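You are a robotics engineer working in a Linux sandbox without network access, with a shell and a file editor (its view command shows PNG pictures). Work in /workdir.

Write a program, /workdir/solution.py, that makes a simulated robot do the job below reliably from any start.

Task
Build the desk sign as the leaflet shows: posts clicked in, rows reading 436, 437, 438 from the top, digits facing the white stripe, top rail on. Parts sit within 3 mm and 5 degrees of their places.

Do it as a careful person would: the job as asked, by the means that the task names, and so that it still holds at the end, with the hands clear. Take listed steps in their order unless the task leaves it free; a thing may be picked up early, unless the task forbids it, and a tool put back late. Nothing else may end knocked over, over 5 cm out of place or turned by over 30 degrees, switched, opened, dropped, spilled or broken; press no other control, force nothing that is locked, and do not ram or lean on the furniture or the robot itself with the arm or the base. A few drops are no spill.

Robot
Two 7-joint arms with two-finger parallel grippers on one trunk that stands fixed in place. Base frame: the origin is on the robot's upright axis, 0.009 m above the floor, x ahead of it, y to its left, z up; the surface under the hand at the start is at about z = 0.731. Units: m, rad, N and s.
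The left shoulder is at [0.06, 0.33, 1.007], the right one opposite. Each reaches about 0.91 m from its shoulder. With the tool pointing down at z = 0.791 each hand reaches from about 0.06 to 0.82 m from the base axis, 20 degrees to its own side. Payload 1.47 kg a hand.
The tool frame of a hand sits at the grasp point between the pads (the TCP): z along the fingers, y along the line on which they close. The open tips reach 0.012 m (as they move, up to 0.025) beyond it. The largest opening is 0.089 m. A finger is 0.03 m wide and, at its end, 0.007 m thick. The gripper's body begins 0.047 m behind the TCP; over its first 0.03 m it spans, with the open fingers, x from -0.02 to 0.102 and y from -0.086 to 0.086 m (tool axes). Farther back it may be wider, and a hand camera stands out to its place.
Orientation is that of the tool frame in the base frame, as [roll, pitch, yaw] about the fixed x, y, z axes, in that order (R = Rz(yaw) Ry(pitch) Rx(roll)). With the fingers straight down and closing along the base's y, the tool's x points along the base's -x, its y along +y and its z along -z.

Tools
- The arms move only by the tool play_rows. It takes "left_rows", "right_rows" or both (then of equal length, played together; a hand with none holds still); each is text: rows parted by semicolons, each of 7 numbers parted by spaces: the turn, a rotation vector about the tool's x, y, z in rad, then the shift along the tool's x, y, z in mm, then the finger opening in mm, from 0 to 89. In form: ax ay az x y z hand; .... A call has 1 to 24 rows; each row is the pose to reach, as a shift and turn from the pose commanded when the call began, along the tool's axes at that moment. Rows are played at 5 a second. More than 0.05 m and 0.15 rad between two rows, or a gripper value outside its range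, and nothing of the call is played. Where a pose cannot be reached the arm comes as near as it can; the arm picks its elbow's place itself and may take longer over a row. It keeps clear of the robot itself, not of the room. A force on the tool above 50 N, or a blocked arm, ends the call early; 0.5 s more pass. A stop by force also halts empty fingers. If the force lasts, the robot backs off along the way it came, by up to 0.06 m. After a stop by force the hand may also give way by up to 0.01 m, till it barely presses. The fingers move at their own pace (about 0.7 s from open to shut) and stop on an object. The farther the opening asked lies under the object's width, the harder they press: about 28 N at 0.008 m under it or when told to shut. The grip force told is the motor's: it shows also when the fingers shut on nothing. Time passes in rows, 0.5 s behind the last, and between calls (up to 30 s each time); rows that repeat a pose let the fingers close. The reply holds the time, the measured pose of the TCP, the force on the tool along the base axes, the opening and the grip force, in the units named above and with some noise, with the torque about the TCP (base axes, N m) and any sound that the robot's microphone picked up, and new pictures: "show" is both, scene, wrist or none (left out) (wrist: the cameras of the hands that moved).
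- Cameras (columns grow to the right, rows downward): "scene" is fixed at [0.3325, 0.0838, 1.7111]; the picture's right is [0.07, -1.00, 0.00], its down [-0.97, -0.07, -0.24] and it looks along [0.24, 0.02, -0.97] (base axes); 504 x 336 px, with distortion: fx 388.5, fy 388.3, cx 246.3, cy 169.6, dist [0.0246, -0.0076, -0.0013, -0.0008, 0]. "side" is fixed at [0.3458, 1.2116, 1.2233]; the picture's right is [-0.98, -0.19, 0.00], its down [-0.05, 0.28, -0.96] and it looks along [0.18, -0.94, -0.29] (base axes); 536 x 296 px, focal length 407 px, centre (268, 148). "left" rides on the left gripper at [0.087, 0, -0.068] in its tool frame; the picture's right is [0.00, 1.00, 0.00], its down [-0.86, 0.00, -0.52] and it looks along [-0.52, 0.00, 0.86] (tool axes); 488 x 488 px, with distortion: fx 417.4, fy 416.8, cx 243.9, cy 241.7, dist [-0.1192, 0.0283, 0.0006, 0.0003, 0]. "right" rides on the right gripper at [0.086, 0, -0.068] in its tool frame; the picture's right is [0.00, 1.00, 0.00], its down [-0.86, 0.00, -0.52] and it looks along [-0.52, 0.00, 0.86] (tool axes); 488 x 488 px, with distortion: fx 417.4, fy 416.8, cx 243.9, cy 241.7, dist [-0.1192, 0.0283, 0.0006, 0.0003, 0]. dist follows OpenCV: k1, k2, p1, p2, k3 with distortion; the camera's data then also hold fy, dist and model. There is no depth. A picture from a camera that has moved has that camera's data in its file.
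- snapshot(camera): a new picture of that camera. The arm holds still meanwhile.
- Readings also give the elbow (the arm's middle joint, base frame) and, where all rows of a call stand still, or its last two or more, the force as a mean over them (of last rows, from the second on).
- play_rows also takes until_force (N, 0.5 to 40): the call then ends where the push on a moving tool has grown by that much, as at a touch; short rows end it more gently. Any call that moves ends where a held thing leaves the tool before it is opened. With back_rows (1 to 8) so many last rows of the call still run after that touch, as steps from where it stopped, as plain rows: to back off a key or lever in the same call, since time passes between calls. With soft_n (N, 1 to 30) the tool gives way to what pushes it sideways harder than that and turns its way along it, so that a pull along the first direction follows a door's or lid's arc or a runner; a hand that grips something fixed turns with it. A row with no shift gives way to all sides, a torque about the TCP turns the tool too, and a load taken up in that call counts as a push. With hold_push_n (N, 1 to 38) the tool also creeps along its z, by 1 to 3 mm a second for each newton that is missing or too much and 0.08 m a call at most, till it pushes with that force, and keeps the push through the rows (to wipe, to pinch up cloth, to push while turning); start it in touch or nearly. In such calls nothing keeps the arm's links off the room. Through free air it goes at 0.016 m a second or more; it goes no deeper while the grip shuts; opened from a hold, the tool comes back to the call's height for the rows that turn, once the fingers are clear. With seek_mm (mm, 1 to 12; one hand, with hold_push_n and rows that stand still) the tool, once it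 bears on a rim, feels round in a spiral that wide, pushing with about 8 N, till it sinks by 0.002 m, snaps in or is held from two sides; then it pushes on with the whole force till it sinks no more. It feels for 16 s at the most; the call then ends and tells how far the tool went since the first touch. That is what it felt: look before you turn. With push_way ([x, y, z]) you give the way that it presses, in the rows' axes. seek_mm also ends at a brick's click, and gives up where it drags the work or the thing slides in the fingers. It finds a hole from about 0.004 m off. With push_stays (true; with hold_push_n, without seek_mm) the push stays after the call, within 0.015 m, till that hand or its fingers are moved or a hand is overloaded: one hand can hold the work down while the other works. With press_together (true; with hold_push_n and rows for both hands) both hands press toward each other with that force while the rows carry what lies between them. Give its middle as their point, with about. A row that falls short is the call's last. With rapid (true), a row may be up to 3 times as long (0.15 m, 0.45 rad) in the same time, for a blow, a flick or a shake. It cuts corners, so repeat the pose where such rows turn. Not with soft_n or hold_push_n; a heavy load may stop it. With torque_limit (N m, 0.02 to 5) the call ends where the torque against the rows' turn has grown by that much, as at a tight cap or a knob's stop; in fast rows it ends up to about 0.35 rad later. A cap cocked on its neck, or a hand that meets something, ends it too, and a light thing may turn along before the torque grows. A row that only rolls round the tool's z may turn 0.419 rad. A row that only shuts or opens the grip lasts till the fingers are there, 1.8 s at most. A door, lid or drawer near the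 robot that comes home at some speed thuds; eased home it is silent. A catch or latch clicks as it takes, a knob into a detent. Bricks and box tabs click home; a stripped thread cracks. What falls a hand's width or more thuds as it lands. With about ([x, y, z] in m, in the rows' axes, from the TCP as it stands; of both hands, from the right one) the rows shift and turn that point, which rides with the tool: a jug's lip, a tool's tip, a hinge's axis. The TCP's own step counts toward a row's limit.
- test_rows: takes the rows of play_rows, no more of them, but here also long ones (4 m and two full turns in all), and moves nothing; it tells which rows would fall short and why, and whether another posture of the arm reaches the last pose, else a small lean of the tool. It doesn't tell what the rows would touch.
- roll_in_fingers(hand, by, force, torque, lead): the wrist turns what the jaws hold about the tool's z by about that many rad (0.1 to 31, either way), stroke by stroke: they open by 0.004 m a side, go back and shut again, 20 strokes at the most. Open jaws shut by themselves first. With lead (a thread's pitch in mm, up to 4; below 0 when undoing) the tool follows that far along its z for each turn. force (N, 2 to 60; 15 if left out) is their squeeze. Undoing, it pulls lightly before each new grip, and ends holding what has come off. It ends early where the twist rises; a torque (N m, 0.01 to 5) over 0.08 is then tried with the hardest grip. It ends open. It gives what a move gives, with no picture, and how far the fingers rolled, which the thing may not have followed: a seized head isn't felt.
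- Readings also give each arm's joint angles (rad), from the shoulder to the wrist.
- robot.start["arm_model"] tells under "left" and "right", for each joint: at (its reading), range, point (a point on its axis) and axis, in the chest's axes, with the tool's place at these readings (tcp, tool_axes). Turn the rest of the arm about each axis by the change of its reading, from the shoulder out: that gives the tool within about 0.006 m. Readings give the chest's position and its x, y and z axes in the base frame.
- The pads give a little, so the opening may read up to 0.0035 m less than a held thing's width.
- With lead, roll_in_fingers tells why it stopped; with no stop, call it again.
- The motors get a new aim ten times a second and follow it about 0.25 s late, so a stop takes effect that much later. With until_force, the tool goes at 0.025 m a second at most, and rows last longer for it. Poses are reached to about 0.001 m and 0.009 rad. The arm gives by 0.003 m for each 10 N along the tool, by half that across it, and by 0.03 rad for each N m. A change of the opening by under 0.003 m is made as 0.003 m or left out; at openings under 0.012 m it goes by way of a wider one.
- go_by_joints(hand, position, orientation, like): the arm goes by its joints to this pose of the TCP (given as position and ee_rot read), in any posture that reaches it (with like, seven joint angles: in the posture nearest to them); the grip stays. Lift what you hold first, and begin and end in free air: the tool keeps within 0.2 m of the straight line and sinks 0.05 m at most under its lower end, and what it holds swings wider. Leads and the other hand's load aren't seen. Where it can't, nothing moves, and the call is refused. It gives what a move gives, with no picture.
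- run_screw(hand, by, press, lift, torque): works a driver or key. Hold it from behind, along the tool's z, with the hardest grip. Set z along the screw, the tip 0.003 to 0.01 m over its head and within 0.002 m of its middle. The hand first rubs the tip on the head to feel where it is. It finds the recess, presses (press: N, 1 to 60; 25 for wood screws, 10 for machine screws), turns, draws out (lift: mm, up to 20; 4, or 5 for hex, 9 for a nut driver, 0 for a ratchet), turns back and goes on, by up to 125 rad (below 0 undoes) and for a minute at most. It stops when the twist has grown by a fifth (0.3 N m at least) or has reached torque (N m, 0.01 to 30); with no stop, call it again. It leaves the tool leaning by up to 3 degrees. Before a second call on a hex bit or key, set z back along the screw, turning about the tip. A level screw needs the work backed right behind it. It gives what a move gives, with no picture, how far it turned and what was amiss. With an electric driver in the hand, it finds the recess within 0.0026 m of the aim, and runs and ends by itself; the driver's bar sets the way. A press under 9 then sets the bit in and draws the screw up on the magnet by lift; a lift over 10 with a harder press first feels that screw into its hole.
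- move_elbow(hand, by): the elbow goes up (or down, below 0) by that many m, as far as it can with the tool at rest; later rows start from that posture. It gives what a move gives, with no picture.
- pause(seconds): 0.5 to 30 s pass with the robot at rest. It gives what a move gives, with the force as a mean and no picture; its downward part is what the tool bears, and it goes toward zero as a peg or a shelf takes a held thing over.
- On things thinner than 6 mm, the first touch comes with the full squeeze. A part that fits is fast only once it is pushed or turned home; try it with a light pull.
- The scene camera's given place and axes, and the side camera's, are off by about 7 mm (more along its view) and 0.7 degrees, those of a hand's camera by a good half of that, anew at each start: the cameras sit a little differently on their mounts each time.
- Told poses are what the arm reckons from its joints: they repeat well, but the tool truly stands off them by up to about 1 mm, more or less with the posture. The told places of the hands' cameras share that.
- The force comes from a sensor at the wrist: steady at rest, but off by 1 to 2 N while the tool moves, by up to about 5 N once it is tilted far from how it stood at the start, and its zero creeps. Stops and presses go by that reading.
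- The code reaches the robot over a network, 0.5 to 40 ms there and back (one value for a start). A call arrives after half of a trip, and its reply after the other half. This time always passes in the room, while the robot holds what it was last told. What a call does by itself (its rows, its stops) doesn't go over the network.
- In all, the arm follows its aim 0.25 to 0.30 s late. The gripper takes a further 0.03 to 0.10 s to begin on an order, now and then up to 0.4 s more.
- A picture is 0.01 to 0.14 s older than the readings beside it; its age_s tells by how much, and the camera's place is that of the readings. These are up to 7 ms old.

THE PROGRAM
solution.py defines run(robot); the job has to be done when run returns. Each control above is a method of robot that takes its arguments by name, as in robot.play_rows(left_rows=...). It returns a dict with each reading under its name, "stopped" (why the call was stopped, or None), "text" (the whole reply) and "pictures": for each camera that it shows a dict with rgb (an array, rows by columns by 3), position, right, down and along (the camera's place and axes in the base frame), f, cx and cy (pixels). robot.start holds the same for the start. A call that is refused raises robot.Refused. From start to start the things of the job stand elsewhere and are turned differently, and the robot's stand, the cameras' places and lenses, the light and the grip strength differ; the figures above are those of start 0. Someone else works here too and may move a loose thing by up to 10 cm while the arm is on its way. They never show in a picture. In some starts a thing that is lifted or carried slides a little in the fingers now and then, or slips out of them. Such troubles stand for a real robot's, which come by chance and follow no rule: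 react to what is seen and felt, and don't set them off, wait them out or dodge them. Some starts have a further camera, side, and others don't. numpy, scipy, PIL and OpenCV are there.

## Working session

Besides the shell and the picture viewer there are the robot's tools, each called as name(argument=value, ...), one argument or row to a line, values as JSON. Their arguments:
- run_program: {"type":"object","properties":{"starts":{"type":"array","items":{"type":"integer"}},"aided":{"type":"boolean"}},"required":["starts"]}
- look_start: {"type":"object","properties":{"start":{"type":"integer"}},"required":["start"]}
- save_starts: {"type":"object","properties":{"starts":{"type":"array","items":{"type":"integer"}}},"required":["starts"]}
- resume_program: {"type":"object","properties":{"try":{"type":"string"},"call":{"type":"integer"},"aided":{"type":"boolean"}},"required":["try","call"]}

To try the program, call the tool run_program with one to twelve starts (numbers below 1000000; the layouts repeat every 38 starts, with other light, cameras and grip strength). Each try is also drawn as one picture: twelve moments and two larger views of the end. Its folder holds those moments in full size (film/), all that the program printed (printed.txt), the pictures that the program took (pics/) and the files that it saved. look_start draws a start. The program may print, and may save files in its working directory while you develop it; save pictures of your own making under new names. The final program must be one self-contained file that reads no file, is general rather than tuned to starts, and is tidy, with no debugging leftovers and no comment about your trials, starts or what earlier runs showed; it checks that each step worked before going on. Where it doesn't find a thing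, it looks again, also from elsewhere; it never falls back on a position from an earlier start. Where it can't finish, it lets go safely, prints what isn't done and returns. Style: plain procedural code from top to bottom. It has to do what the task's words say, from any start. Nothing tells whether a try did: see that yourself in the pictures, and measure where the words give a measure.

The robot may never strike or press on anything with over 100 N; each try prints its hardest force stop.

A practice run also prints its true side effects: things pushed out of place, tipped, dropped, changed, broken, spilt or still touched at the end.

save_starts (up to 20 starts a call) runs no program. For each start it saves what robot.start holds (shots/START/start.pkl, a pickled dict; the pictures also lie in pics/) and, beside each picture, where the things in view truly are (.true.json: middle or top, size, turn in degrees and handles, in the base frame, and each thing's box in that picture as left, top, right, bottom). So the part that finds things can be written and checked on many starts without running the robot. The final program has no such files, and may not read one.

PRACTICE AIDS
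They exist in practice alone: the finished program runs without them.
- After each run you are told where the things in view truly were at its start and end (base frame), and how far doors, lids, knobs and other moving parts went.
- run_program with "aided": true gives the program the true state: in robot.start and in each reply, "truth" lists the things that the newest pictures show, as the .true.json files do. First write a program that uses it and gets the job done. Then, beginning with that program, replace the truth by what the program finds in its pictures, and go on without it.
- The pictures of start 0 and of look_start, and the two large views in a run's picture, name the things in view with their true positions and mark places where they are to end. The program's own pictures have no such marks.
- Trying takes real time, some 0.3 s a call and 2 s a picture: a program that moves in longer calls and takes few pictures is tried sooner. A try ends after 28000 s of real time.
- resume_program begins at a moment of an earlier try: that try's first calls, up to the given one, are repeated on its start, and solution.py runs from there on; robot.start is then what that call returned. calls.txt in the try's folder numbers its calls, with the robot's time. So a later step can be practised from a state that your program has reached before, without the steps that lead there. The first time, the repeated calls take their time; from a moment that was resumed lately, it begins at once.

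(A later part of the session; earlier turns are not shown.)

View /workdir/v/a.png

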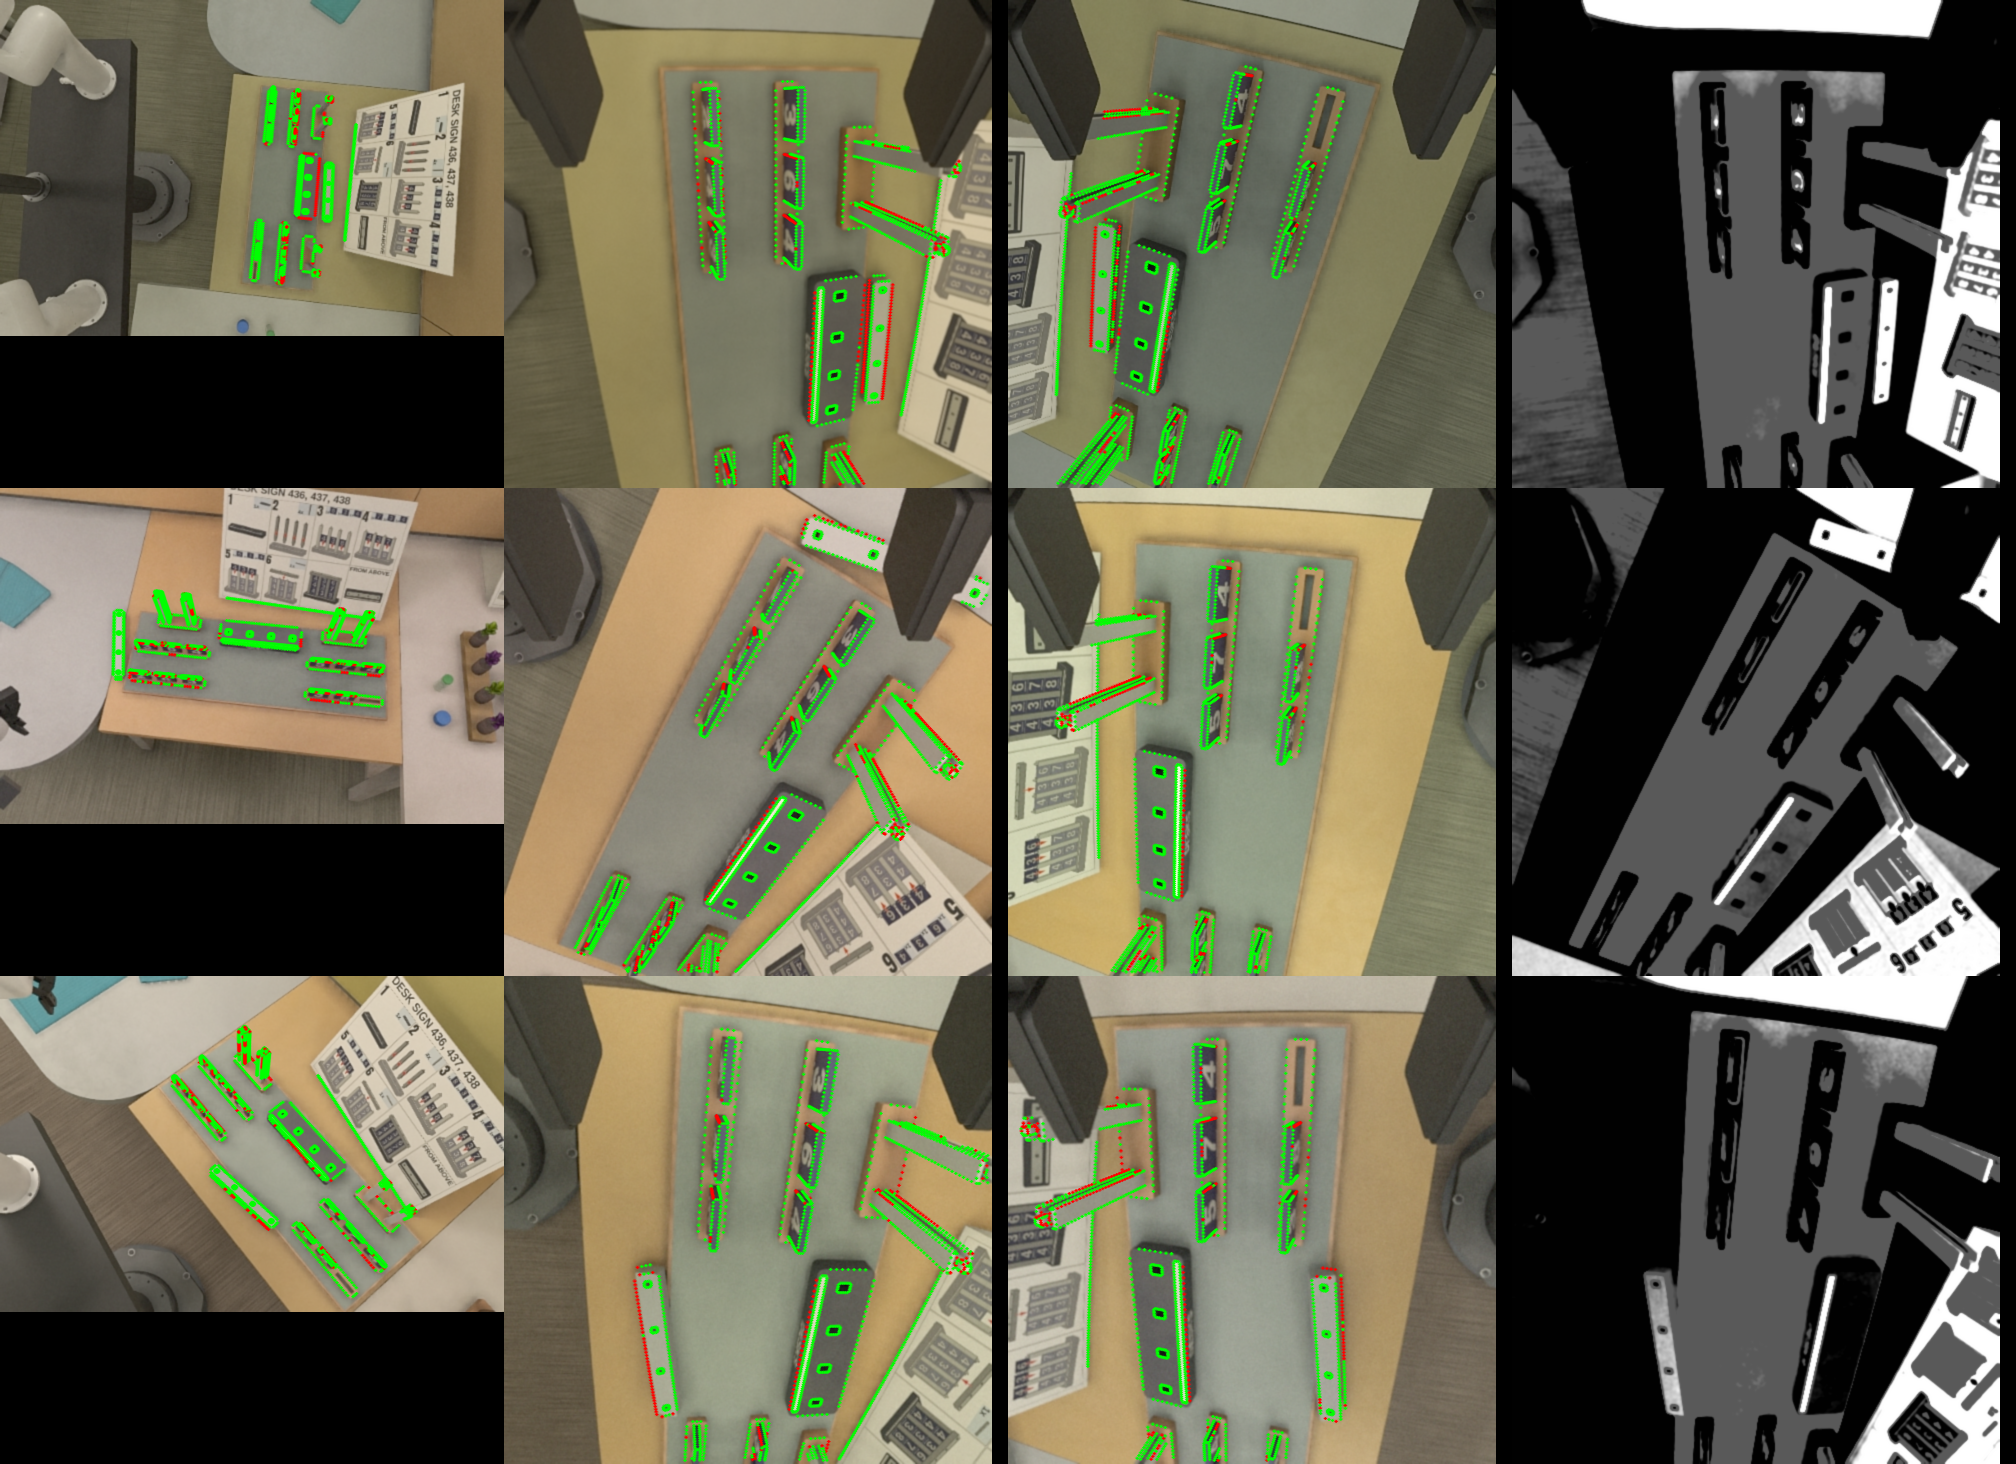

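```bash
cd /workdir && ls -la . src runs && wc -l src/*.py && cat src/a_head.py src/b_robot.py
```

```text
.:
total 104
drwxr-xr-x  8 agent agent  4096 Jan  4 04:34 .
drwxr-xr-x 22 root  root   4096 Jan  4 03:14 ..
-rw-r--r--  1 agent agent  2765 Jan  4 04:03 base1.py
-rw-r--r--  1 agent agent  3576 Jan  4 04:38 dev.py
-rw-r--r--  1 agent agent  2555 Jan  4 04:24 exp_survey.py
-rw-r--r--  1 agent agent  1376 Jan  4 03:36 kin0.py
-rw-r--r--  1 agent agent  1004 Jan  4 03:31 lib0.py
drwxr-xr-x  2 agent agent  4096 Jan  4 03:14 pics
-rw-r--r--  1 agent agent  1007 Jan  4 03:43 reach0.py
drwxr-xr-x 24 agent agent  4096 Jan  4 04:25 runs
drwxr-xr-x 40 agent agent  4096 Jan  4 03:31 shots
-rw-r--r--  1 agent agent   551 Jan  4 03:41 show.py
-rw-r--r--  1 agent agent   661 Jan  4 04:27 show2.py
-rw-r--r--  1 agent agent 20409 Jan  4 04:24 solution.py
drwxr-xr-x  2 agent agent  4096 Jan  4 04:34 src
drwxr-xr-x  3 agent agent  4096 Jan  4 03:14 start0
-rw-r--r--  1 agent agent   688 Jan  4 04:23 t1.py
-rw-r--r--  1 agent agent   940 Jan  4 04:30 t2.py
-rw-r--r--  1 agent agent  3239 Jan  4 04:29 t3.py
-rw-r--r--  1 agent agent   847 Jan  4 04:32 t4.py
-rw-r--r--  1 agent agent   845 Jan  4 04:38 t5.py
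drwxr-xr-x  2 agent agent  4096 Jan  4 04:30 v

runs:
total 96
drwxr-xr-x 24 agent agent 4096 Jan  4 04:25 .
drwxr-xr-x  8 agent agent 4096 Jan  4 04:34 ..
drwxr-xr-x  4 agent agent 4096 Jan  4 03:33 003_start0
drwxr-xr-x  4 agent agent 4096 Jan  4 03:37 004_start38
drwxr-xr-x  4 agent agent 4096 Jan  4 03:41 005_start0
drwxr-xr-x  4 agent agent 4096 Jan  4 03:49 006_start38
drwxr-xr-x  4 agent agent 4096 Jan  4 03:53 007_start38
drwxr-xr-x  4 agent agent 4096 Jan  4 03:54 008_start38
drwxr-xr-x  4 agent agent 4096 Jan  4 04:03 009_start38
drwxr-xr-x  4 agent agent 4096 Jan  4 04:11 010_start0
drwxr-xr-x  4 agent agent 4096 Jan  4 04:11 010_start10
drwxr-xr-x  4 agent agent 4096 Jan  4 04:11 010_start12
drwxr-xr-x  4 agent agent 4096 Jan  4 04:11 010_start14
drwxr-xr-x  4 agent agent 4096 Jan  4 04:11 010_start15
drwxr-xr-x  4 agent agent 4096 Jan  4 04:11 010_start17
drwxr-xr-x  4 agent agent 4096 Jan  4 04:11 010_start18
drwxr-xr-x  4 agent agent 4096 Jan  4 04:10 010_start19
drwxr-xr-x  4 agent agent 4096 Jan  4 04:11 010_start20
drwxr-xr-x  4 agent agent 4096 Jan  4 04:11 010_start22
drwxr-xr-x  4 agent agent 4096 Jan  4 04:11 010_start33
drwxr-xr-x  4 agent agent 4096 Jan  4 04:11 010_start6
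drwxr-xr-x  4 agent agent 4096 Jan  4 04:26 011_start12
drwxr-xr-x  4 agent agent 4096 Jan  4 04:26 011_start25
drwxr-xr-x  4 agent agent 4096 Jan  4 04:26 011_start8

src:
total 68
drwxr-xr-x 2 agent agent  4096 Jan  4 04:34 .
drwxr-xr-x 8 agent agent  4096 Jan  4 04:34 ..
-rw-r--r-- 1 agent agent  4381 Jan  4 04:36 a_head.py
-rw-r--r-- 1 agent agent  9615 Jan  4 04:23 b_robot.py
-rw-r--r-- 1 agent agent  6364 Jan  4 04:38 c_kit.py
-rw-r--r-- 1 agent agent  3850 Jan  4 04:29 d_cam.py
-rw-r--r-- 1 agent agent  7293 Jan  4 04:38 e_fit.py
-rw-r--r-- 1 agent agent 11332 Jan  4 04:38 f_search.py
-rw-r--r-- 1 agent agent  4247 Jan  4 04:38 g_find.py
  114 src/a_head.py
  207 src/b_robot.py
  110 src/c_kit.py
   74 src/d_cam.py
  108 src/e_fit.py
  186 src/f_search.py
   71 src/g_find.py
  870 total
"""Builds the desk sign: four posts, three rows of digit tiles, the top rail."""
import itertools
from types import SimpleNamespace

import cv2
import numpy as np
from scipy import ndimage
from scipy.spatial.transform import Rotation

MM = 0.001
HANDS = ("left", "right")
SIDE = {"left": 1, "right": -1}
OTHER = {"left": "right", "right": "left"}
X, Y, Z = np.eye(3)

# All that is known at the moment: the robot, its readings, the kit and the parts.
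now = SimpleNamespace()


class Trouble(Exception):
    """A step did not work out; the caller looks again and has another go."""


# ---------------------------------------------------------------- geometry

def frame(position=(0, 0, 0), rotation=np.eye(3)):
    """4 x 4 poses from positions and rotation matrices (single or stacked)."""
    position, rotation = np.asarray(position, float), np.asarray(rotation, float)
    pose = np.zeros(np.broadcast_shapes(position.shape[:-1], rotation.shape[:-2]) + (4, 4))
    pose[..., :3, :3], pose[..., :3, 3], pose[..., 3, 3] = rotation, position, 1
    return pose


def spin(vector):
    """Rotation matrices from rotation vectors."""
    vector = np.asarray(vector, float)
    return Rotation.from_rotvec(vector.reshape(-1, 3)).as_matrix().reshape(vector.shape + (3,))


def turn(axis, degrees):
    return frame(rotation=spin(np.multiply.outer(np.radians(degrees), axis)))


def apply(pose, points):
    return points @ np.swapaxes(pose[..., :3, :3], -1, -2) + (pose[..., None, :3, 3] if pose.ndim > 2 else pose[:3, 3])


def nudged(pose, twist):
    """The pose shifted by twist[:3] and turned about its origin by twist[3:], in base axes."""
    return frame(pose[..., :3, 3] + twist[..., :3], spin(twist[..., 3:]) @ pose[..., :3, :3])


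def difference(pose, reference):
    """The twist that nudges the reference onto the pose."""
    relative = pose[..., :3, :3] @ np.swapaxes(reference[..., :3, :3], -1, -2)
    angles = Rotation.from_matrix(relative.reshape(-1, 3, 3)).as_rotvec().reshape(relative.shape[:-1])
    return np.concatenate([pose[..., :3, 3] - reference[..., :3, 3], angles], -1)


def raised(pose, height):
    return frame(np.multiply.outer(height, Z)) @ pose


def length(vectors):
    return np.linalg.norm(vectors, axis=-1)


def unit(vectors):
    return vectors / np.maximum(length(vectors), 1e-12)[..., None]


def blocks(spans, scale=1.0):
    """Boxes as (poses, half sizes) from rows of x0, x1, y0, y1, z0, z1 in mm."""
    spans = np.reshape(spans, (-1, 3, 2)) * MM * scale
    return frame(spans.mean(2)), np.abs(spans[..., 1] - spans[..., 0]) / 2


def placed(pose, boxes):
    return pose[..., None, :, :] @ boxes[0], boxes[1]


def joined(groups):
    return np.concatenate([g[0] for g in groups], -3), np.concatenate([g[1] for g in groups])


def clearance(boxes, obstacles, far=0.04):
    """Least gap between each stacked set of boxes and the obstacles; below 0 they overlap."""
    (poses, halves), (fixed, sizes) = boxes, obstacles
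    poses = poses.reshape(-1, len(halves), 4, 4)
    gaps = np.full(len(poses), far)
    extent = np.einsum("nbij,bj->nbi", np.abs(poses[..., :3, :3]), halves)
    for pose, size in zip(fixed, sizes):
        apart = np.abs(poses[..., :3, 3] - pose[:3, 3]) - extent - np.abs(pose[:3, :3]) @ size
        n, b = np.nonzero(apart.max(-1) < gaps.clip(0)[:, None])
        if len(n):
            local = np.linalg.inv(pose) @ poses[n, b]
            own = np.swapaxes(local[:, :3, :3], 1, 2)
            crossed = unit(np.cross(own[:, :, None], np.eye(3)).reshape(-1, 9, 3) + 1e-9)
            axes = np.concatenate([own, np.broadcast_to(np.eye(3), own.shape), crossed], 1)
            reach = np.abs(axes) @ size + (np.abs(axes @ local[:, :3, :3]) * halves[b, None]).sum(-1)
            np.minimum.at(gaps, n, (np.abs(axes @ local[:, :3, 3:])[..., 0] - reach).max(1))
    return gaps


def hidden(eye, points, boxes, slack=0.0):
    """Which points have a box between them and the eye (a box around the eye does not count)."""
    inverse = np.linalg.inv(boxes[0])
    origin, halves = apply(inverse, eye[None]), (boxes[1][:, None] + slack).clip(0)
    rays = apply(inverse, points) - origin + 1e-12
    low, high = (-halves - origin) / rays, (halves - origin) / rays
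    enter, leave = np.minimum(low, high).max(-1), np.maximum(low, high).min(-1)
    return ((enter < leave) & (enter < 1) & (enter > 0)).any(0)


# ---------------------------------------------------------------- the arms

REST = np.array([0.5, -0.3, -0.5, 1.7, -0.2, 1.5, -1.2])    # elbow up and a little outward
OPEN = 0.088


def tool(hand):
    angles = Rotation.from_euler("xyz", now.readings[hand + "_ee_rot"])
    return frame(now.readings[hand + "_position"], angles.as_matrix())


def joints(hand):
    return np.array(now.readings[hand + "_joint angles"])


def opening(hand):
    return float(np.clip(now.readings[hand + "_gripper_width"], 0, OPEN))


def tip_depth(gap):
    """How far the finger tips reach beyond the TCP at an opening."""
    return np.sqrt(0.055 ** 2 - (gap / 2 - 0.009) ** 2) - 0.030


def hand_boxes(gap):
    """The gripper with its camera and wrist, in the tool frame."""
    inner, tip = gap / 2 / MM, tip_depth(gap) / MM
    fingers = [(-x, x, s * (inner + y0), s * (inner + y1), tip - z1, tip - z0)
               for x, y0, y1, z0, z1 in ((15, 0, 6, 0, 38), (8, 6, 13, 6, 40), (16, 3, 20, 38, 55), (16, 3, 41, 51, 100))
               for s in (1, -1)]
    return blocks(fingers + [(-24, 24, -54, 54, -75, -47), (-38, 38, -54, 54, -150, -70), (67, 107, -17, 17, -88, -46),
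                             (-57, 80, -22, 22, -122, -76), (-46, 46, -46, 46, -295, -150)])


def chain(hand, angles):
    """Tool poses, joint points and joint axes for stacked joint angles."""
    model = now.robot.start["arm_model"][hand]
    pose = frame(np.tile(now.readings["chest position"], (len(angles), 1)), np.transpose(now.readings["chest axes"]))
    points, axes = [], []
    for k, (point, axis) in enumerate(zip(np.array(model["point"]), unit(np.array(model["axis"])))):
        points.append(pose[:, :3, :3] @ point + pose[:, :3, 3])
        axes.append(pose[:, :3, :3] @ axis)
        rotation = spin(np.outer(angles[:, k] - model["at"][k], axis))
        pose = pose @ frame(point - rotation @ point, rotation)
    return pose @ frame(model["tcp"], np.transpose(model["tool_axes"])), np.stack(points, 1), np.stack(axes, 1)


def link_boxes(hand, angles):
    """Upper arm and forearm as boxes in the base frame."""
    points = chain(hand, angles)[1]
    start, end = points[:, [0, 3]], points[:, [3, 5]]
    along = unit(end - start)
    across = unit(np.cross(along, Y + 1e-3))
    halves = np.c_[length(end - start)[0] / 2 + 0.05, np.full((2, 2), 0.055)]
    return frame((start + end) / 2, np.stack([along, across, np.cross(along, across)], -1)), halves


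def arm_boxes(hand):
    links = link_boxes(hand, joints(hand)[None])
    return joined([placed(tool(hand), hand_boxes(opening(hand))), (links[0][0], links[1])])


def postures(hand, poses, seeds=None):
    """Joint angles for stacked tool poses, and the room (rad) they leave to the joints' limits."""
    limits = np.array(now.robot.start["arm_model"][hand]["range"])
    limits[3, 0] = 0.5                                           # the arm is straight here
    angles = np.tile(REST, (len(poses), 1)) if seeds is None else np.array(seeds)
    for step in range(22):
        reached, points, axes = chain(hand, angles)
        if step == 0 and seeds is None:
            swing = np.einsum("nij,nik->njk", reached[:, :3, :3], poses[:, :3, :3])
            roll = np.arctan2(swing[:, 1, 0] - swing[:, 0, 1], swing[:, 0, 0] + swing[:, 1, 1])
            angles[:, 6] += roll * np.sum(axes[:, 6] * reached[:, :3, 2], -1)
            continue
        angles[:, 6] = (angles[:, 6] + np.pi) % (2 * np.pi) - np.pi if seeds is None else angles[:, 6]
        error = difference(poses, reached) * [1, 1, 1, 0.3, 0.3, 0.3]
        jacobian = np.concatenate([np.cross(axes, reached[:, None, :3, 3] - points), 0.3 * axes], -1)
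        pull = (REST - angles) * [0.1, 0, 0.4, 0, 0.1, 0, 0] * (step < 16)
        normal = np.swapaxes(jacobian, 1, 2) @ jacobian + 2e-4 * np.eye(6)
        change = pull + (jacobian @ np.linalg.solve(normal, (error - (pull[:, None] @ jacobian)[:, 0])[..., None]))[..., 0]
        angles += change / np.maximum(1, np.abs(change).max(1, keepdims=True) / 0.5)
        angles[:, :6] = angles[:, :6].clip(*limits[:6].T)
    room = np.minimum(angles - limits[:, 0], limits[:, 1] - angles).min(1)
    return angles, np.where(length(error) < 0.002, room, -1.0)


def note(reply):
    """Keeps the readings of a reply and any click in it."""
    now.readings = reply
    now.clicked |= any(word in line for line in reply["text"].splitlines() if "heard" in line for word in ("snap", "click"))
    return reply


def play(hand, steps, gap=None, **options):
    """Plays poses given in the tool frame as it stands; tells whether the call ran to its end."""
    now.gap[hand] = now.gap[hand] if gap is None else gap
    rows = [[*twist[3:], *twist[:3] / MM, now.gap[hand] / MM] for twist in difference(steps, np.eye(4))]
    text = "; ".join(" ".join("%.4f" % value for value in row) for row in rows)
    try:
        reply = note(now.robot.play_rows(**{hand + "_rows": text}, **options))
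    except now.robot.Refused as refusal:
        raise Trouble("move refused: %s" % refusal)
    if now.held is not None and now.held.hand == hand and opening(hand) < now.held.width - 0.003:
        now.held.pose, now.held = None, None
        raise Trouble("the part left the fingers")
    return not reply["stopped"]


def grip(hand, gap):
    play(hand, np.eye(4)[None], gap)


def line(start, end, count):
    return nudged(start, np.outer(np.arange(1, count + 1) / count, difference(end, start)))


def follow(hand, path, **options):
    """Plays a list of base-frame poses, in as many calls as that takes."""
    for chunk in np.array_split(path, -(-len(path) // 20)):
        if not play(hand, np.linalg.inv(tool(hand)) @ chunk, **options):
            return False
    return True


def row_count(start, end, stride):
    twist = difference(end, start)
    return int(max(length(twist[:3]) / stride, length(twist[3:]) / 0.12)) + 1


def move(hand, goal, stride=0.02, **options):
    """Straight to the goal in rows of the given length."""
    return follow(hand, line(tool(hand), goal, row_count(tool(hand), goal, stride)), **options)


def carried_boxes(hand):
    """The hand and what it holds, in the tool frame."""
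    boxes = hand_boxes(opening(hand))
    if now.held is not None and now.held.hand == hand:
        boxes = joined([boxes, placed(now.held.in_hand, now.held.shape.boxes)])
    return boxes


def route(hand, goal, posture):
    """Legs of a free path to the goal: up, across with the wrist turning the way its joints do, and down."""
    start, boxes = tool(hand), carried_boxes(hand)
    obstacles = joined([scene_boxes(now.held), arm_boxes(OTHER[hand])])
    margin = min(0.012, clearance(placed(np.array([start, goal]), boxes), obstacles).min() - 0.002)
    count = max(row_count(start, goal, 0.035), int(np.abs(posture - joints(hand)).max() / 0.11) + 1)
    share = np.linspace(0, 1, count + 1)[:, None]
    seeds = joints(hand) + share * (posture - joints(hand))
    middle = chain(hand, seeds)[0][:, :3, :3]
    middle[0], middle[-1] = start[:3, :3], goal[:3, :3]
    low = min(start[2, 3], goal[2, 3])
    for rise, back in itertools.product((0, 0.02, 0.05, 0.08, 0.12, 0.16, 0.2, 0.25, 0.3), (0, 0.06, 0.14)):
        first, last = (raised(pose, max(0, low + rise - pose[2, 3])) for pose in (start, goal))
        bow = back * np.minimum(1, 4 * np.minimum(share, 1 - share)) * X
        across = frame(first[:3, 3] + share * (last - first)[:3, 3] - bow, middle)
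        corners = [start, *across, goal]
        dense = np.concatenate([line(a, b, row_count(a, b, 0.012)) for a, b in zip(corners, corners[1:])])
        gaps = clearance(placed(dense, boxes), obstacles)
        near_end = np.minimum(length(dense[:, :3, 3] - start[:3, 3]), length(dense[:, :3, 3] - goal[:3, 3]))
        if (gaps < np.minimum(0.015, margin + 0.2 * near_end)).any():
            continue
        angles, room = postures(hand, across, seeds)
        if room.min() > 0 and clearance(link_boxes(hand, angles), obstacles).min() > 0:
            legs = [[start, first], list(across), [last, goal]]
            return [np.concatenate([line(a, b, row_count(a, b, 0.04)) for a, b in zip(leg, leg[1:])])
                    for leg in legs if np.abs(leg[0] - leg[-1]).max() > 1e-4 or len(leg) > 2]
    return None


def travel(hand, goal, posture=None):
    """Takes the hand to the goal through free air."""
    legs = route(hand, goal, postures(hand, goal[None])[0][0] if posture is None else posture)
    if legs is None:
        raise Trouble("no free way for the %s hand" % hand)
    for leg in legs:
        if not follow(hand, leg):
            raise Trouble("the %s hand was stopped on its way" % hand)
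    miss = difference(goal, tool(hand))
    if length(miss[:3]) > 0.01 or length(miss[3:]) > 0.06:
        raise Trouble("the %s hand fell short" % hand)


def parking(hand):
    return frame([0.30, 0.42 * SIDE[hand], now.table + 0.36]) @ turn(Z, 60 * SIDE[hand]) @ turn(Y, 180)


def go_home(hand):
    """By the joints to the parking place, which also unwinds the arm."""
    goal = parking(hand)
    angles = Rotation.from_matrix(goal[:3, :3]).as_euler("xyz")
    try:
        note(now.robot.go_by_joints(hand=hand, position=goal[:3, 3].tolist(), orientation=angles.tolist(),
                                    like=postures(hand, goal[None])[0][0].tolist()))
    except now.robot.Refused:
        return False
    return True


def park(hand):
    if length(difference(parking(hand), tool(hand))) > 0.05:
        travel(hand, parking(hand))
    if np.abs(joints(hand) - postures(hand, parking(hand)[None])[0][0]).max() > 0.5:
        go_home(hand)
```

```bash
cd /workdir && cat src/c_kit.py src/d_cam.py src/e_fit.py
```

```text
# ---------------------------------------------------------------- the kit
# Proportions in mm; now.scale, which is measured, gives the real sizes. The board's frame has its
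# origin on top of the foot, x away from the white stripe, y along the row of sockets and z up.

MAT, TABLE = -22, -32
SOCKETS = (75, 25, -25, -75)
HOLDERS = [(18, y) for y in (225, 165, -165, -225)]
SLOTS = [(x, y) for x in (-128, -55) for y in (258, 200, 142, -142, -200, -258)]
POST_LOW, POST_SHOULDER, POST_TOP = -12, 123, 131       # heights on a seated post
HOLDER_DEPTH = -9.3
TILE = (6, 44, 40)
RAIL = (22, 172, 16)
ROWS = ("438", "437", "436")                            # from the bottom up

# Colour steps that are expected from outside to inside of an outline.
ANY, BRIGHT, DARK = (0, 0, 0), (1, 1, 1), (-1, -1, -1)
WOOD, NAVY = (1, 0, -1), (-0.5, -0.5, 1)


def edge(start, end, faces, outward, tint, pitch):
    """Sample rows along an edge: point, direction, the two faces that meet there, outward direction, tint."""
    start, end = np.array(start, float), np.array(end, float)
    count = max(3, int(length(end - start) / pitch))
    points = start + np.outer((np.arange(count) + 0.8) / (count + 0.6), end - start)
    return np.array([[point, unit(end - start), *faces, unit(outward), tint] for point in points])


def box_edges(span, tint=ANY, corner=0, pitch=4, top_only=False):
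    """The edges of a box; its upright corners may be rounded."""
    span, rows = np.reshape(span, (3, 2)).astype(float), []
    for along, (a, b) in enumerate(((1, 2), (0, 2), (0, 1))):
        for i, j in itertools.product((0, 1), (0, 1)):
            if (top_only and (along == 2 or j == 0)) or (corner and along == 2):
                continue
            ends = np.zeros((2, 3))
            ends[:, along], ends[:, a], ends[:, b] = span[along] + [corner, -corner], span[a, i], span[b, j]
            faces = np.eye(3)[a] * (2 * i - 1), np.eye(3)[b] * (2 * j - 1)
            rows.append(edge(*ends, faces, faces[0] + faces[1], tint, pitch))
    return np.concatenate(rows)


def mark_edges(x0, x1, y0, y1, z, tint, face=Z, pitch=4):
    """The outline of a stripe or a hole on a level face."""
    sides = (((x0, y0), (x0, y1), -X), ((x1, y0), (x1, y1), X), ((x0, y0), (x1, y0), -Y), ((x0, y1), (x1, y1), Y))
    return np.concatenate([edge((*a, z), (*b, z), (face, face), outward, tint, pitch) for a, b, outward in sides])


def centred(size):
    return [side * extent / 2 for extent in size for side in (-1, 1)]


def make_shape(spans, edges, hull=None, same=(), alike=(), wobble=(3, 3), colour_weight=0.4):
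    """Boxes, edge samples, outer edges and inner points of a thing, and the turns that leave it the same or alike."""
    edges, hull, boxes = np.concatenate(edges), np.concatenate(hull or edges[:1]), blocks(spans, now.scale)
    edges[:, 0] *= MM * now.scale
    hull[:, 0] *= MM * now.scale
    random, volumes = np.random.default_rng(0), boxes[1].prod(1)
    chosen = random.choice(len(volumes), 50, p=volumes / volumes.sum())
    core = boxes[0][chosen, :3, 3] + boxes[1][chosen] * random.uniform(-0.85, 0.85, (50, 3))
    middle = (edges[:, 0].min(0) + edges[:, 0].max(0)) / 2
    same, alike = (frame(middle) @ np.array([np.eye(4), *turns]) @ frame(-middle) for turns in (same, alike))
    return SimpleNamespace(boxes=boxes, edges=edges, hull=hull, core=core, middle=middle, same=same, alike=alike,
                           wobble=wobble, colour_weights=np.full(50, colour_weight))


def build_shapes():
    foot, stripe = (-29, 29, -95, 95, MAT, 0), (-25.5, -19.1, -88, 88, 0, 0.05)
    plates = [(-165, 45, -300, 300, TABLE, MAT - 0.6), (-162.5, 42.5, -297.5, 297.5, MAT - 1, MAT)]
    racks = [(x - 11, x + 11, y - 86, y + 86, MAT, -14.3) for x in (-128, -55) for y in (200, -200)]
    holders = [(2, 34, y - 50, y + 50, MAT, -7.5) for y in (195, -195)]
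    edges = [mark_edges(*stripe[:5], BRIGHT, pitch=3), box_edges(foot, DARK, 7, 6, True)]
    edges += [mark_edges(-6.25, 6.25, y - 5.25, y + 5.25, 0, DARK, pitch=2) for y in SOCKETS]
    edges += [box_edges(span, WOOD, 3, 6, True) for span in racks + holders]
    board = make_shape([foot, stripe] + plates + racks + holders, edges)

    flanges = [(x - 2.2, x + 2.2, -7, 7, 0, POST_SHOULDER) for x in (5.8, -5.8)]
    peg, tenon = (-2.5, 2.5, -2.5, 2.5, POST_SHOULDER, POST_TOP), (-5.2, 5.2, -4, 4, POST_LOW, 0)
    post = make_shape(flanges + [(-4, 4, -2.5, 2.5, 0, POST_SHOULDER), peg, tenon],
                      [box_edges(span) for span in flanges + [peg, tenon]],
                      [box_edges(span) for span in ((-8, 8, -7, 7, 0, POST_SHOULDER), peg, tenon)], [turn(Z, 180)],
                      [turn(Z, 90), turn(X, 180), turn(X, 180) @ turn(Z, 90)], ((2.5, 2.5, 7), (2.5, 2.5, 15)))

    half_turns = turn(np.eye(3), 180)
    tile = make_shape([centred(TILE)], [box_edges(centred(TILE), NAVY, pitch=3)], None, half_turns, [turn(X, 90)], (3, 8), 0.6)

    holes = [mark_edges(-3, 3, y - 3, y + 3, side * RAIL[2] / 2, DARK, side * Z) for y in SOCKETS for side in (1, -1)]
    rail = make_shape([centred(RAIL)], [box_edges(centred(RAIL), ANY, 2)] + holes, None, half_turns, [turn(Y, 90)], ((2.5, 7, 2.5), (2, 15, 2)))

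    leaflet = make_shape([(0, 4, -215, 215, 0, 300)], [edge((0, -180, 0), (0, 180, 0), (-X, X), -Z, ANY, 4)], colour_weight=0.6)
    across = np.random.default_rng(0).permutation(np.linspace(-190, 190, 50))
    on_card = np.arange(50) % 2 == 0                    # the others lie on the table in front of it
    leaflet.core = (np.outer(across, Y) + np.where(on_card[:, None], 7 * Z, (-7, 0, -4))) * MM
    leaflet.colour_weights *= np.where(on_card, 1, -1)
    now.shapes = {"board": board, "post": post, "tile": tile, "rail": rail, "leaflet": leaflet}


def on_board(x, y, z):
    """The pose of a point of the board, given in the kit's proportions."""
    return now.board @ frame(np.array([x, y, z]) * MM * now.scale)


def scene_boxes(skip=None, table=True):
    """All that stands in the way, save one part."""
    groups = [placed(frame([0, 0, now.table]), blocks((150, 1500, -1500, 1500, -200, 0)))] if table else []
    if now.board is not None:
        groups.append(placed(now.board, now.shapes["board"].boxes))
    groups += [placed(part.pose, part.shape.boxes) for part in now.parts if part is not skip and part.pose is not None]
    return joined(groups)


# ---------------------------------------------------------------- cameras

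def camera_pose(picture):
    axes = np.transpose([picture["right"], picture["down"], picture["along"]])
    return frame(picture["position"], Rotation.from_matrix(axes).as_matrix())


def photo(name):
    """A new picture with its camera's data and the arms as they stood."""
    picture = now.robot.snapshot(camera=name)["pictures"][name]
    return make_view(name, picture)


def make_view(name, picture):
    image = cv2.GaussianBlur(picture["rgb"].astype(np.float32), (0, 0), 0.6)
    return SimpleNamespace(name=name, image=image, told=camera_pose(picture),
                           pose=camera_pose(picture) @ now.mount.get(name, np.eye(4)),
                           focal=np.array([picture["f"], picture.get("fy", picture["f"])]),
                           centre=np.array([picture["cx"], picture["cy"]]), lens=picture.get("dist", np.zeros(5)),
                           arms=joined([arm_boxes(hand) for hand in HANDS]))


def project(view, points):
    """Pixels of base-frame points; what lies far outside the view lands outside the picture."""
    local = (points - view.pose[:3, 3]) @ view.pose[:3, :3]
    x, y = np.moveaxis((local[..., :2] / np.maximum(local[..., 2:], 1e-3)).clip(-1.1, 1.1), -1, 0)
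    k1, k2, p1, p2, k3 = view.lens
    r2 = x * x + y * y
    gain = 1 + r2 * (k1 + r2 * (k2 + r2 * k3))
    bent = np.stack([x * gain + 2 * p1 * x * y + p2 * (r2 + 2 * x * x), y * gain + p1 * (r2 + 2 * y * y) + 2 * p2 * x * y], -1)
    return bent * view.focal + view.centre


def inside(view, pixels, border=3):
    return ((pixels > border) & (pixels < np.array(view.image.shape[1::-1]) - 1 - border)).all(-1)


def sample(image, pixels):
    """Image values at a two-dimensional array of pixels."""
    return cv2.remap(image, pixels.astype(np.float32), None, cv2.INTER_LINEAR, borderMode=cv2.BORDER_REPLICATE)


def vantage(hand, target, bearing, slope, distance, must_see=None):
    """Takes a hand's camera as near as may be to a view of the target and returns the picture.

    The bearing is that of the camera from the target (0: on the robot's side, 90: left of it),
    the slope is its angle from straight above.
    """
    options = np.array(list(itertools.product((0, -15, 15, -30, 30, -50, 50), (0, -10, 10, -20), (1, 1.25, 1.6), range(-180, 180, 20))))
    axes = turn(Z, -bearing - options[:, 0]) @ turn(Y, 180 - slope - options[:, 1]) @ turn(Z, 90 + options[:, 3])
    cameras = frame(target) @ axes @ frame(np.outer(-distance * options[:, 2], Z))
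    poses = cameras @ np.linalg.inv(now.camera[hand])
    tilt = np.degrees(np.arccos(-poses[:, 2, 2]))
    keep = tilt < 58
    poses, cameras, options, tilt = poses[keep], cameras[keep], options[keep], tilt[keep]
    angles, room = postures(hand, poses)
    cost = (np.abs(options[:, 0]) / 20 + np.abs(options[:, 1]) / 10 + 4 * (options[:, 2] - 1) + tilt / 60
            + 0.25 * np.abs(angles - joints(hand)).max(1) + 2 * np.maximum(0, 0.6 - room) + np.maximum(0, 0.4 - angles[:, 5]))
    scene, other = scene_boxes(), arm_boxes(OTHER[hand])
    free = (clearance(placed(poses, hand_boxes(OPEN)), joined([scene, other])) > 0.03) & (room > 0.3)
    free &= clearance(link_boxes(hand, angles), joined([scene, other])) > 0.015
    ranked = np.nonzero(free)[0][np.argsort(cost[free])][:150]
    if must_see is not None:
        blocked = [hidden(cameras[k, :3, 3], must_see, joined([scene, other]), -0.002).mean() for k in ranked]
        ranked = ranked[np.argsort(cost[ranked] + 6 * np.array(blocked))]
    if opening(hand) < OPEN - 0.01:
        now.gap[hand] = OPEN
    for k in ranked[:6]:
        if route(hand, poses[k], angles[k]) is not None:
            travel(hand, poses[k], angles[k])
            return photo(hand)
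    raise Trouble("no place for the %s camera" % hand)


# ---------------------------------------------------------------- fitting outlines to pictures

def outline(view, edges, pose):
    """Base-frame points, pixels, outward picture normals and tints of a shape's edge samples."""
    points, vectors = apply(pose, edges[:, 0]), edges[:, 1:5] @ pose[:3, :3].T
    pixels = project(view, points)
    tangent = project(view, points + MM * vectors[:, 0]) - pixels
    normals = unit(tangent)[:, ::-1] * [1, -1]
    normals *= np.where(((project(view, points + MM * vectors[:, 3]) - pixels) * normals).sum(1) < 0, -1, 1)[:, None]
    facing = np.einsum("nkj,nj->nk", vectors[:, 1:3], unit(view.pose[:3, 3] - points))
    crease = (facing.min(1) > 0) & (length(vectors[:, 1] - vectors[:, 2]) > 0.1)
    usable = (facing.max(1) > 0.1) & inside(view, pixels) & (length(tangent) > 0.2)
    return points, pixels, normals, edges[:, 5] * ~crease[:, None], usable


def find_edges(view, pixels, normals, tints, sigma):
    """Offset along each normal of the likeliest picture edge, and how strong that edge is (0 to 1)."""
    reach = int(2.5 * sigma) + 3
    steps = np.arange(-reach, reach + 1)
    across = pixels[:, None] + steps[:, None] * normals[:, None]
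    profile = np.mean([sample(view.image, across + k * normals[:, None, ::-1] * [1, -1]) for k in (-1.5, 0, 1.5)], 0)
    inner, outer = profile[:, :-2], profile[:, 2:]
    slope = length(inner - outer)
    before, peak, after = slope[:, :-2], slope[:, 1:-1], slope[:, 2:]
    offsets = steps[2:-2] + (0.5 * (before - after) / np.minimum(before - 2 * peak + after, -1e-6)).clip(-0.5, 0.5)
    contrast = peak / (length(inner + outer)[:, 1:-1] / 2 + 30)
    step = np.log((profile[:, :-4] + 10) / (profile[:, 4:] + 10))
    right_way = (step * tints[:, None]).sum(-1) > -0.01
    strength = contrast ** 2 / (contrast ** 2 + 0.04 ** 2) * (peak >= before) * (peak > after) * right_way
    index = np.arange(len(pixels)), (strength * np.exp(-0.5 * (offsets / sigma) ** 2)).argmax(1)
    return offsets[index], strength[index]


def spread(shift, angle):
    """Information matrix of a twist that is known to within these mm and degrees."""
    return np.diag(np.r_[np.broadcast_to(shift, 3) * MM, np.radians(np.broadcast_to(angle, 3))] ** -2.0)


def fit(views, loose=(), start=4.0, calibrate=False):
    """Moves the board, the loose parts and the cameras till the outlines lie on the pictures' edges.

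    loose holds (part, expected pose, information) triples. With calibrate, the board's height, the kit's
    scale and the cameras' mounts are found too. Nothing is stored: the result tells the poses and, for the
    board and each loose part, the share of its outline that was found.
    """
    moving = [part for part, _, _ in loose]
    anchors = [part for part in now.parts if part.seated and part not in moving]
    bodies = [(now.shapes["board"], now.board, 0)] + [(part.shape, part.pose, 0) for part in anchors]
    bodies += [(part.shape, part.pose, 4 + k) for k, part in enumerate(moving)]
    first_view = 4 + len(loose)
    board = spread(20, (0.05, 0.05, 5)) if calibrate else spread((1.5, 1.5, 0.05), (0.02, 0.02, 0.4))
    mount = spread(3.5, 0.4) if calibrate else spread(0.01, 0.001)
    priors = [board, np.eye(6) / (0.05 if calibrate else 1e-5) ** 2, mount, mount] + [info for _, _, info in loose]
    priors += [spread(0.5, 0.1) if view.name in HANDS else spread(8, 0.8) for view in views]
    mean = np.zeros((len(priors), 6))
    mean[2:4] = [-difference(now.mount[hand], np.eye(4)) * calibrate for hand in HANDS]
    for k, (part, expected, _) in enumerate(loose):
        mean[4 + k] = difference(expected, part.pose)
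    state, origin = np.zeros_like(mean), now.board[:3, 3]
    state[first_view:] = [difference(view.pose, view.told @ now.mount.get(view.name, np.eye(4))) for view in views]
    others = [placed(part.pose, part.shape.boxes) for part in now.parts if part.pose is not None and part not in moving]
    others.append(placed(now.board, now.shapes["board"].boxes))
    visible = {}
    schedule = [*np.geomspace(start, 0.8, 3 + int(3 * np.log(start / 0.8))), 0.8, 0.8]
    for round_, sigma in enumerate(schedule):
        mounts = {hand: nudged(now.mount[hand], state[2 + k]) for k, hand in enumerate(HANDS)}
        shift = nudged(now.board, state[0]) @ np.linalg.inv(now.board)
        poses = [shift @ pose if block == 0 else nudged(pose, state[block]) for _, pose, block in bodies]
        solids = joined(others + [placed(pose, part.shape.boxes) for part, pose in zip(moving, poses[1 + len(anchors):])])
        normal = np.zeros((state.size, state.size))
        for k, info in enumerate(priors):
            normal[6 * k:6 * k + 6, 6 * k:6 * k + 6] = info
        right = normal @ (mean - state).ravel()
        found, seen = np.zeros((2, len(views), first_view))
        for v, view in enumerate(views):
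            view.pose = nudged(view.told @ mounts.get(view.name, np.eye(4)), state[first_view + v])
            eye, axes = view.pose[:3, 3], view.pose[:3, :3]
            for b, ((shape, _, block), pose) in enumerate(zip(bodies, poses)):
                grown = pose @ np.diag([*np.full(3, 1 + state[1, 0] * (b == 0)), 1])
                points, pixels, normals, tints, usable = outline(view, shape.edges, grown)
                if round_ in (0, len(schedule) - 3):
                    rest = apply(pose if block else bodies[b][1], shape.edges[:, 0])
                    visible[v, b] = ~(hidden(eye, rest, solids, -0.0003) | hidden(eye, rest, view.arms, 0.001))
                keep = usable & visible[v, b]
                if not keep.any():
                    continue
                points, pixels, normals = points[keep], pixels[keep], normals[keep]
                offsets, strength = find_edges(view, pixels, normals, tints[keep], sigma)
                gradient = np.stack([((project(view, points + 1e-4 * axis) - pixels) * normals).sum(1) / 1e-4 for axis in np.eye(3)], 1)
                rows = np.zeros((len(points), *state.shape))
                rows[:, block] = np.c_[gradient, np.cross(points - (pose[:3, 3] if block else origin), gradient)]
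                rows[:, first_view + v] = -np.c_[gradient, np.cross(points - eye, gradient)]
                rows[:, 1, 0] = (gradient * (points - origin)).sum(1) * (b == 0)
                if view.name in HANDS:
                    rows[:, 2 + HANDS.index(view.name)] = (rows[:, first_view + v].reshape(-1, 2, 3) @ axes).reshape(-1, 6)
                rows = rows.reshape(len(points), -1)
                weights = strength / (1 + (offsets / sigma) ** 2) ** 2 / sigma ** 2
                normal += rows.T @ (rows * weights[:, None])
                right += rows.T @ (weights * offsets)
                found[v, block] += (strength * (np.abs(offsets) < 1.3)).sum()
                seen[v, block] += len(points)
        state += np.linalg.solve(normal, right).reshape(state.shape)
    share = found.sum(0) / np.maximum(seen.sum(0), 20)
    return SimpleNamespace(board=nudged(now.board, state[0]), scale=now.scale * (1 + state[1, 0]), mounts=mounts,
                           poses=[nudged(part.pose, state[4 + k]) for k, part in enumerate(moving)],
                           board_share=share[0], shares=share[4:], gains=(found - 0.35 * seen).sum(0)[4:], found=found, seen=seen)
```

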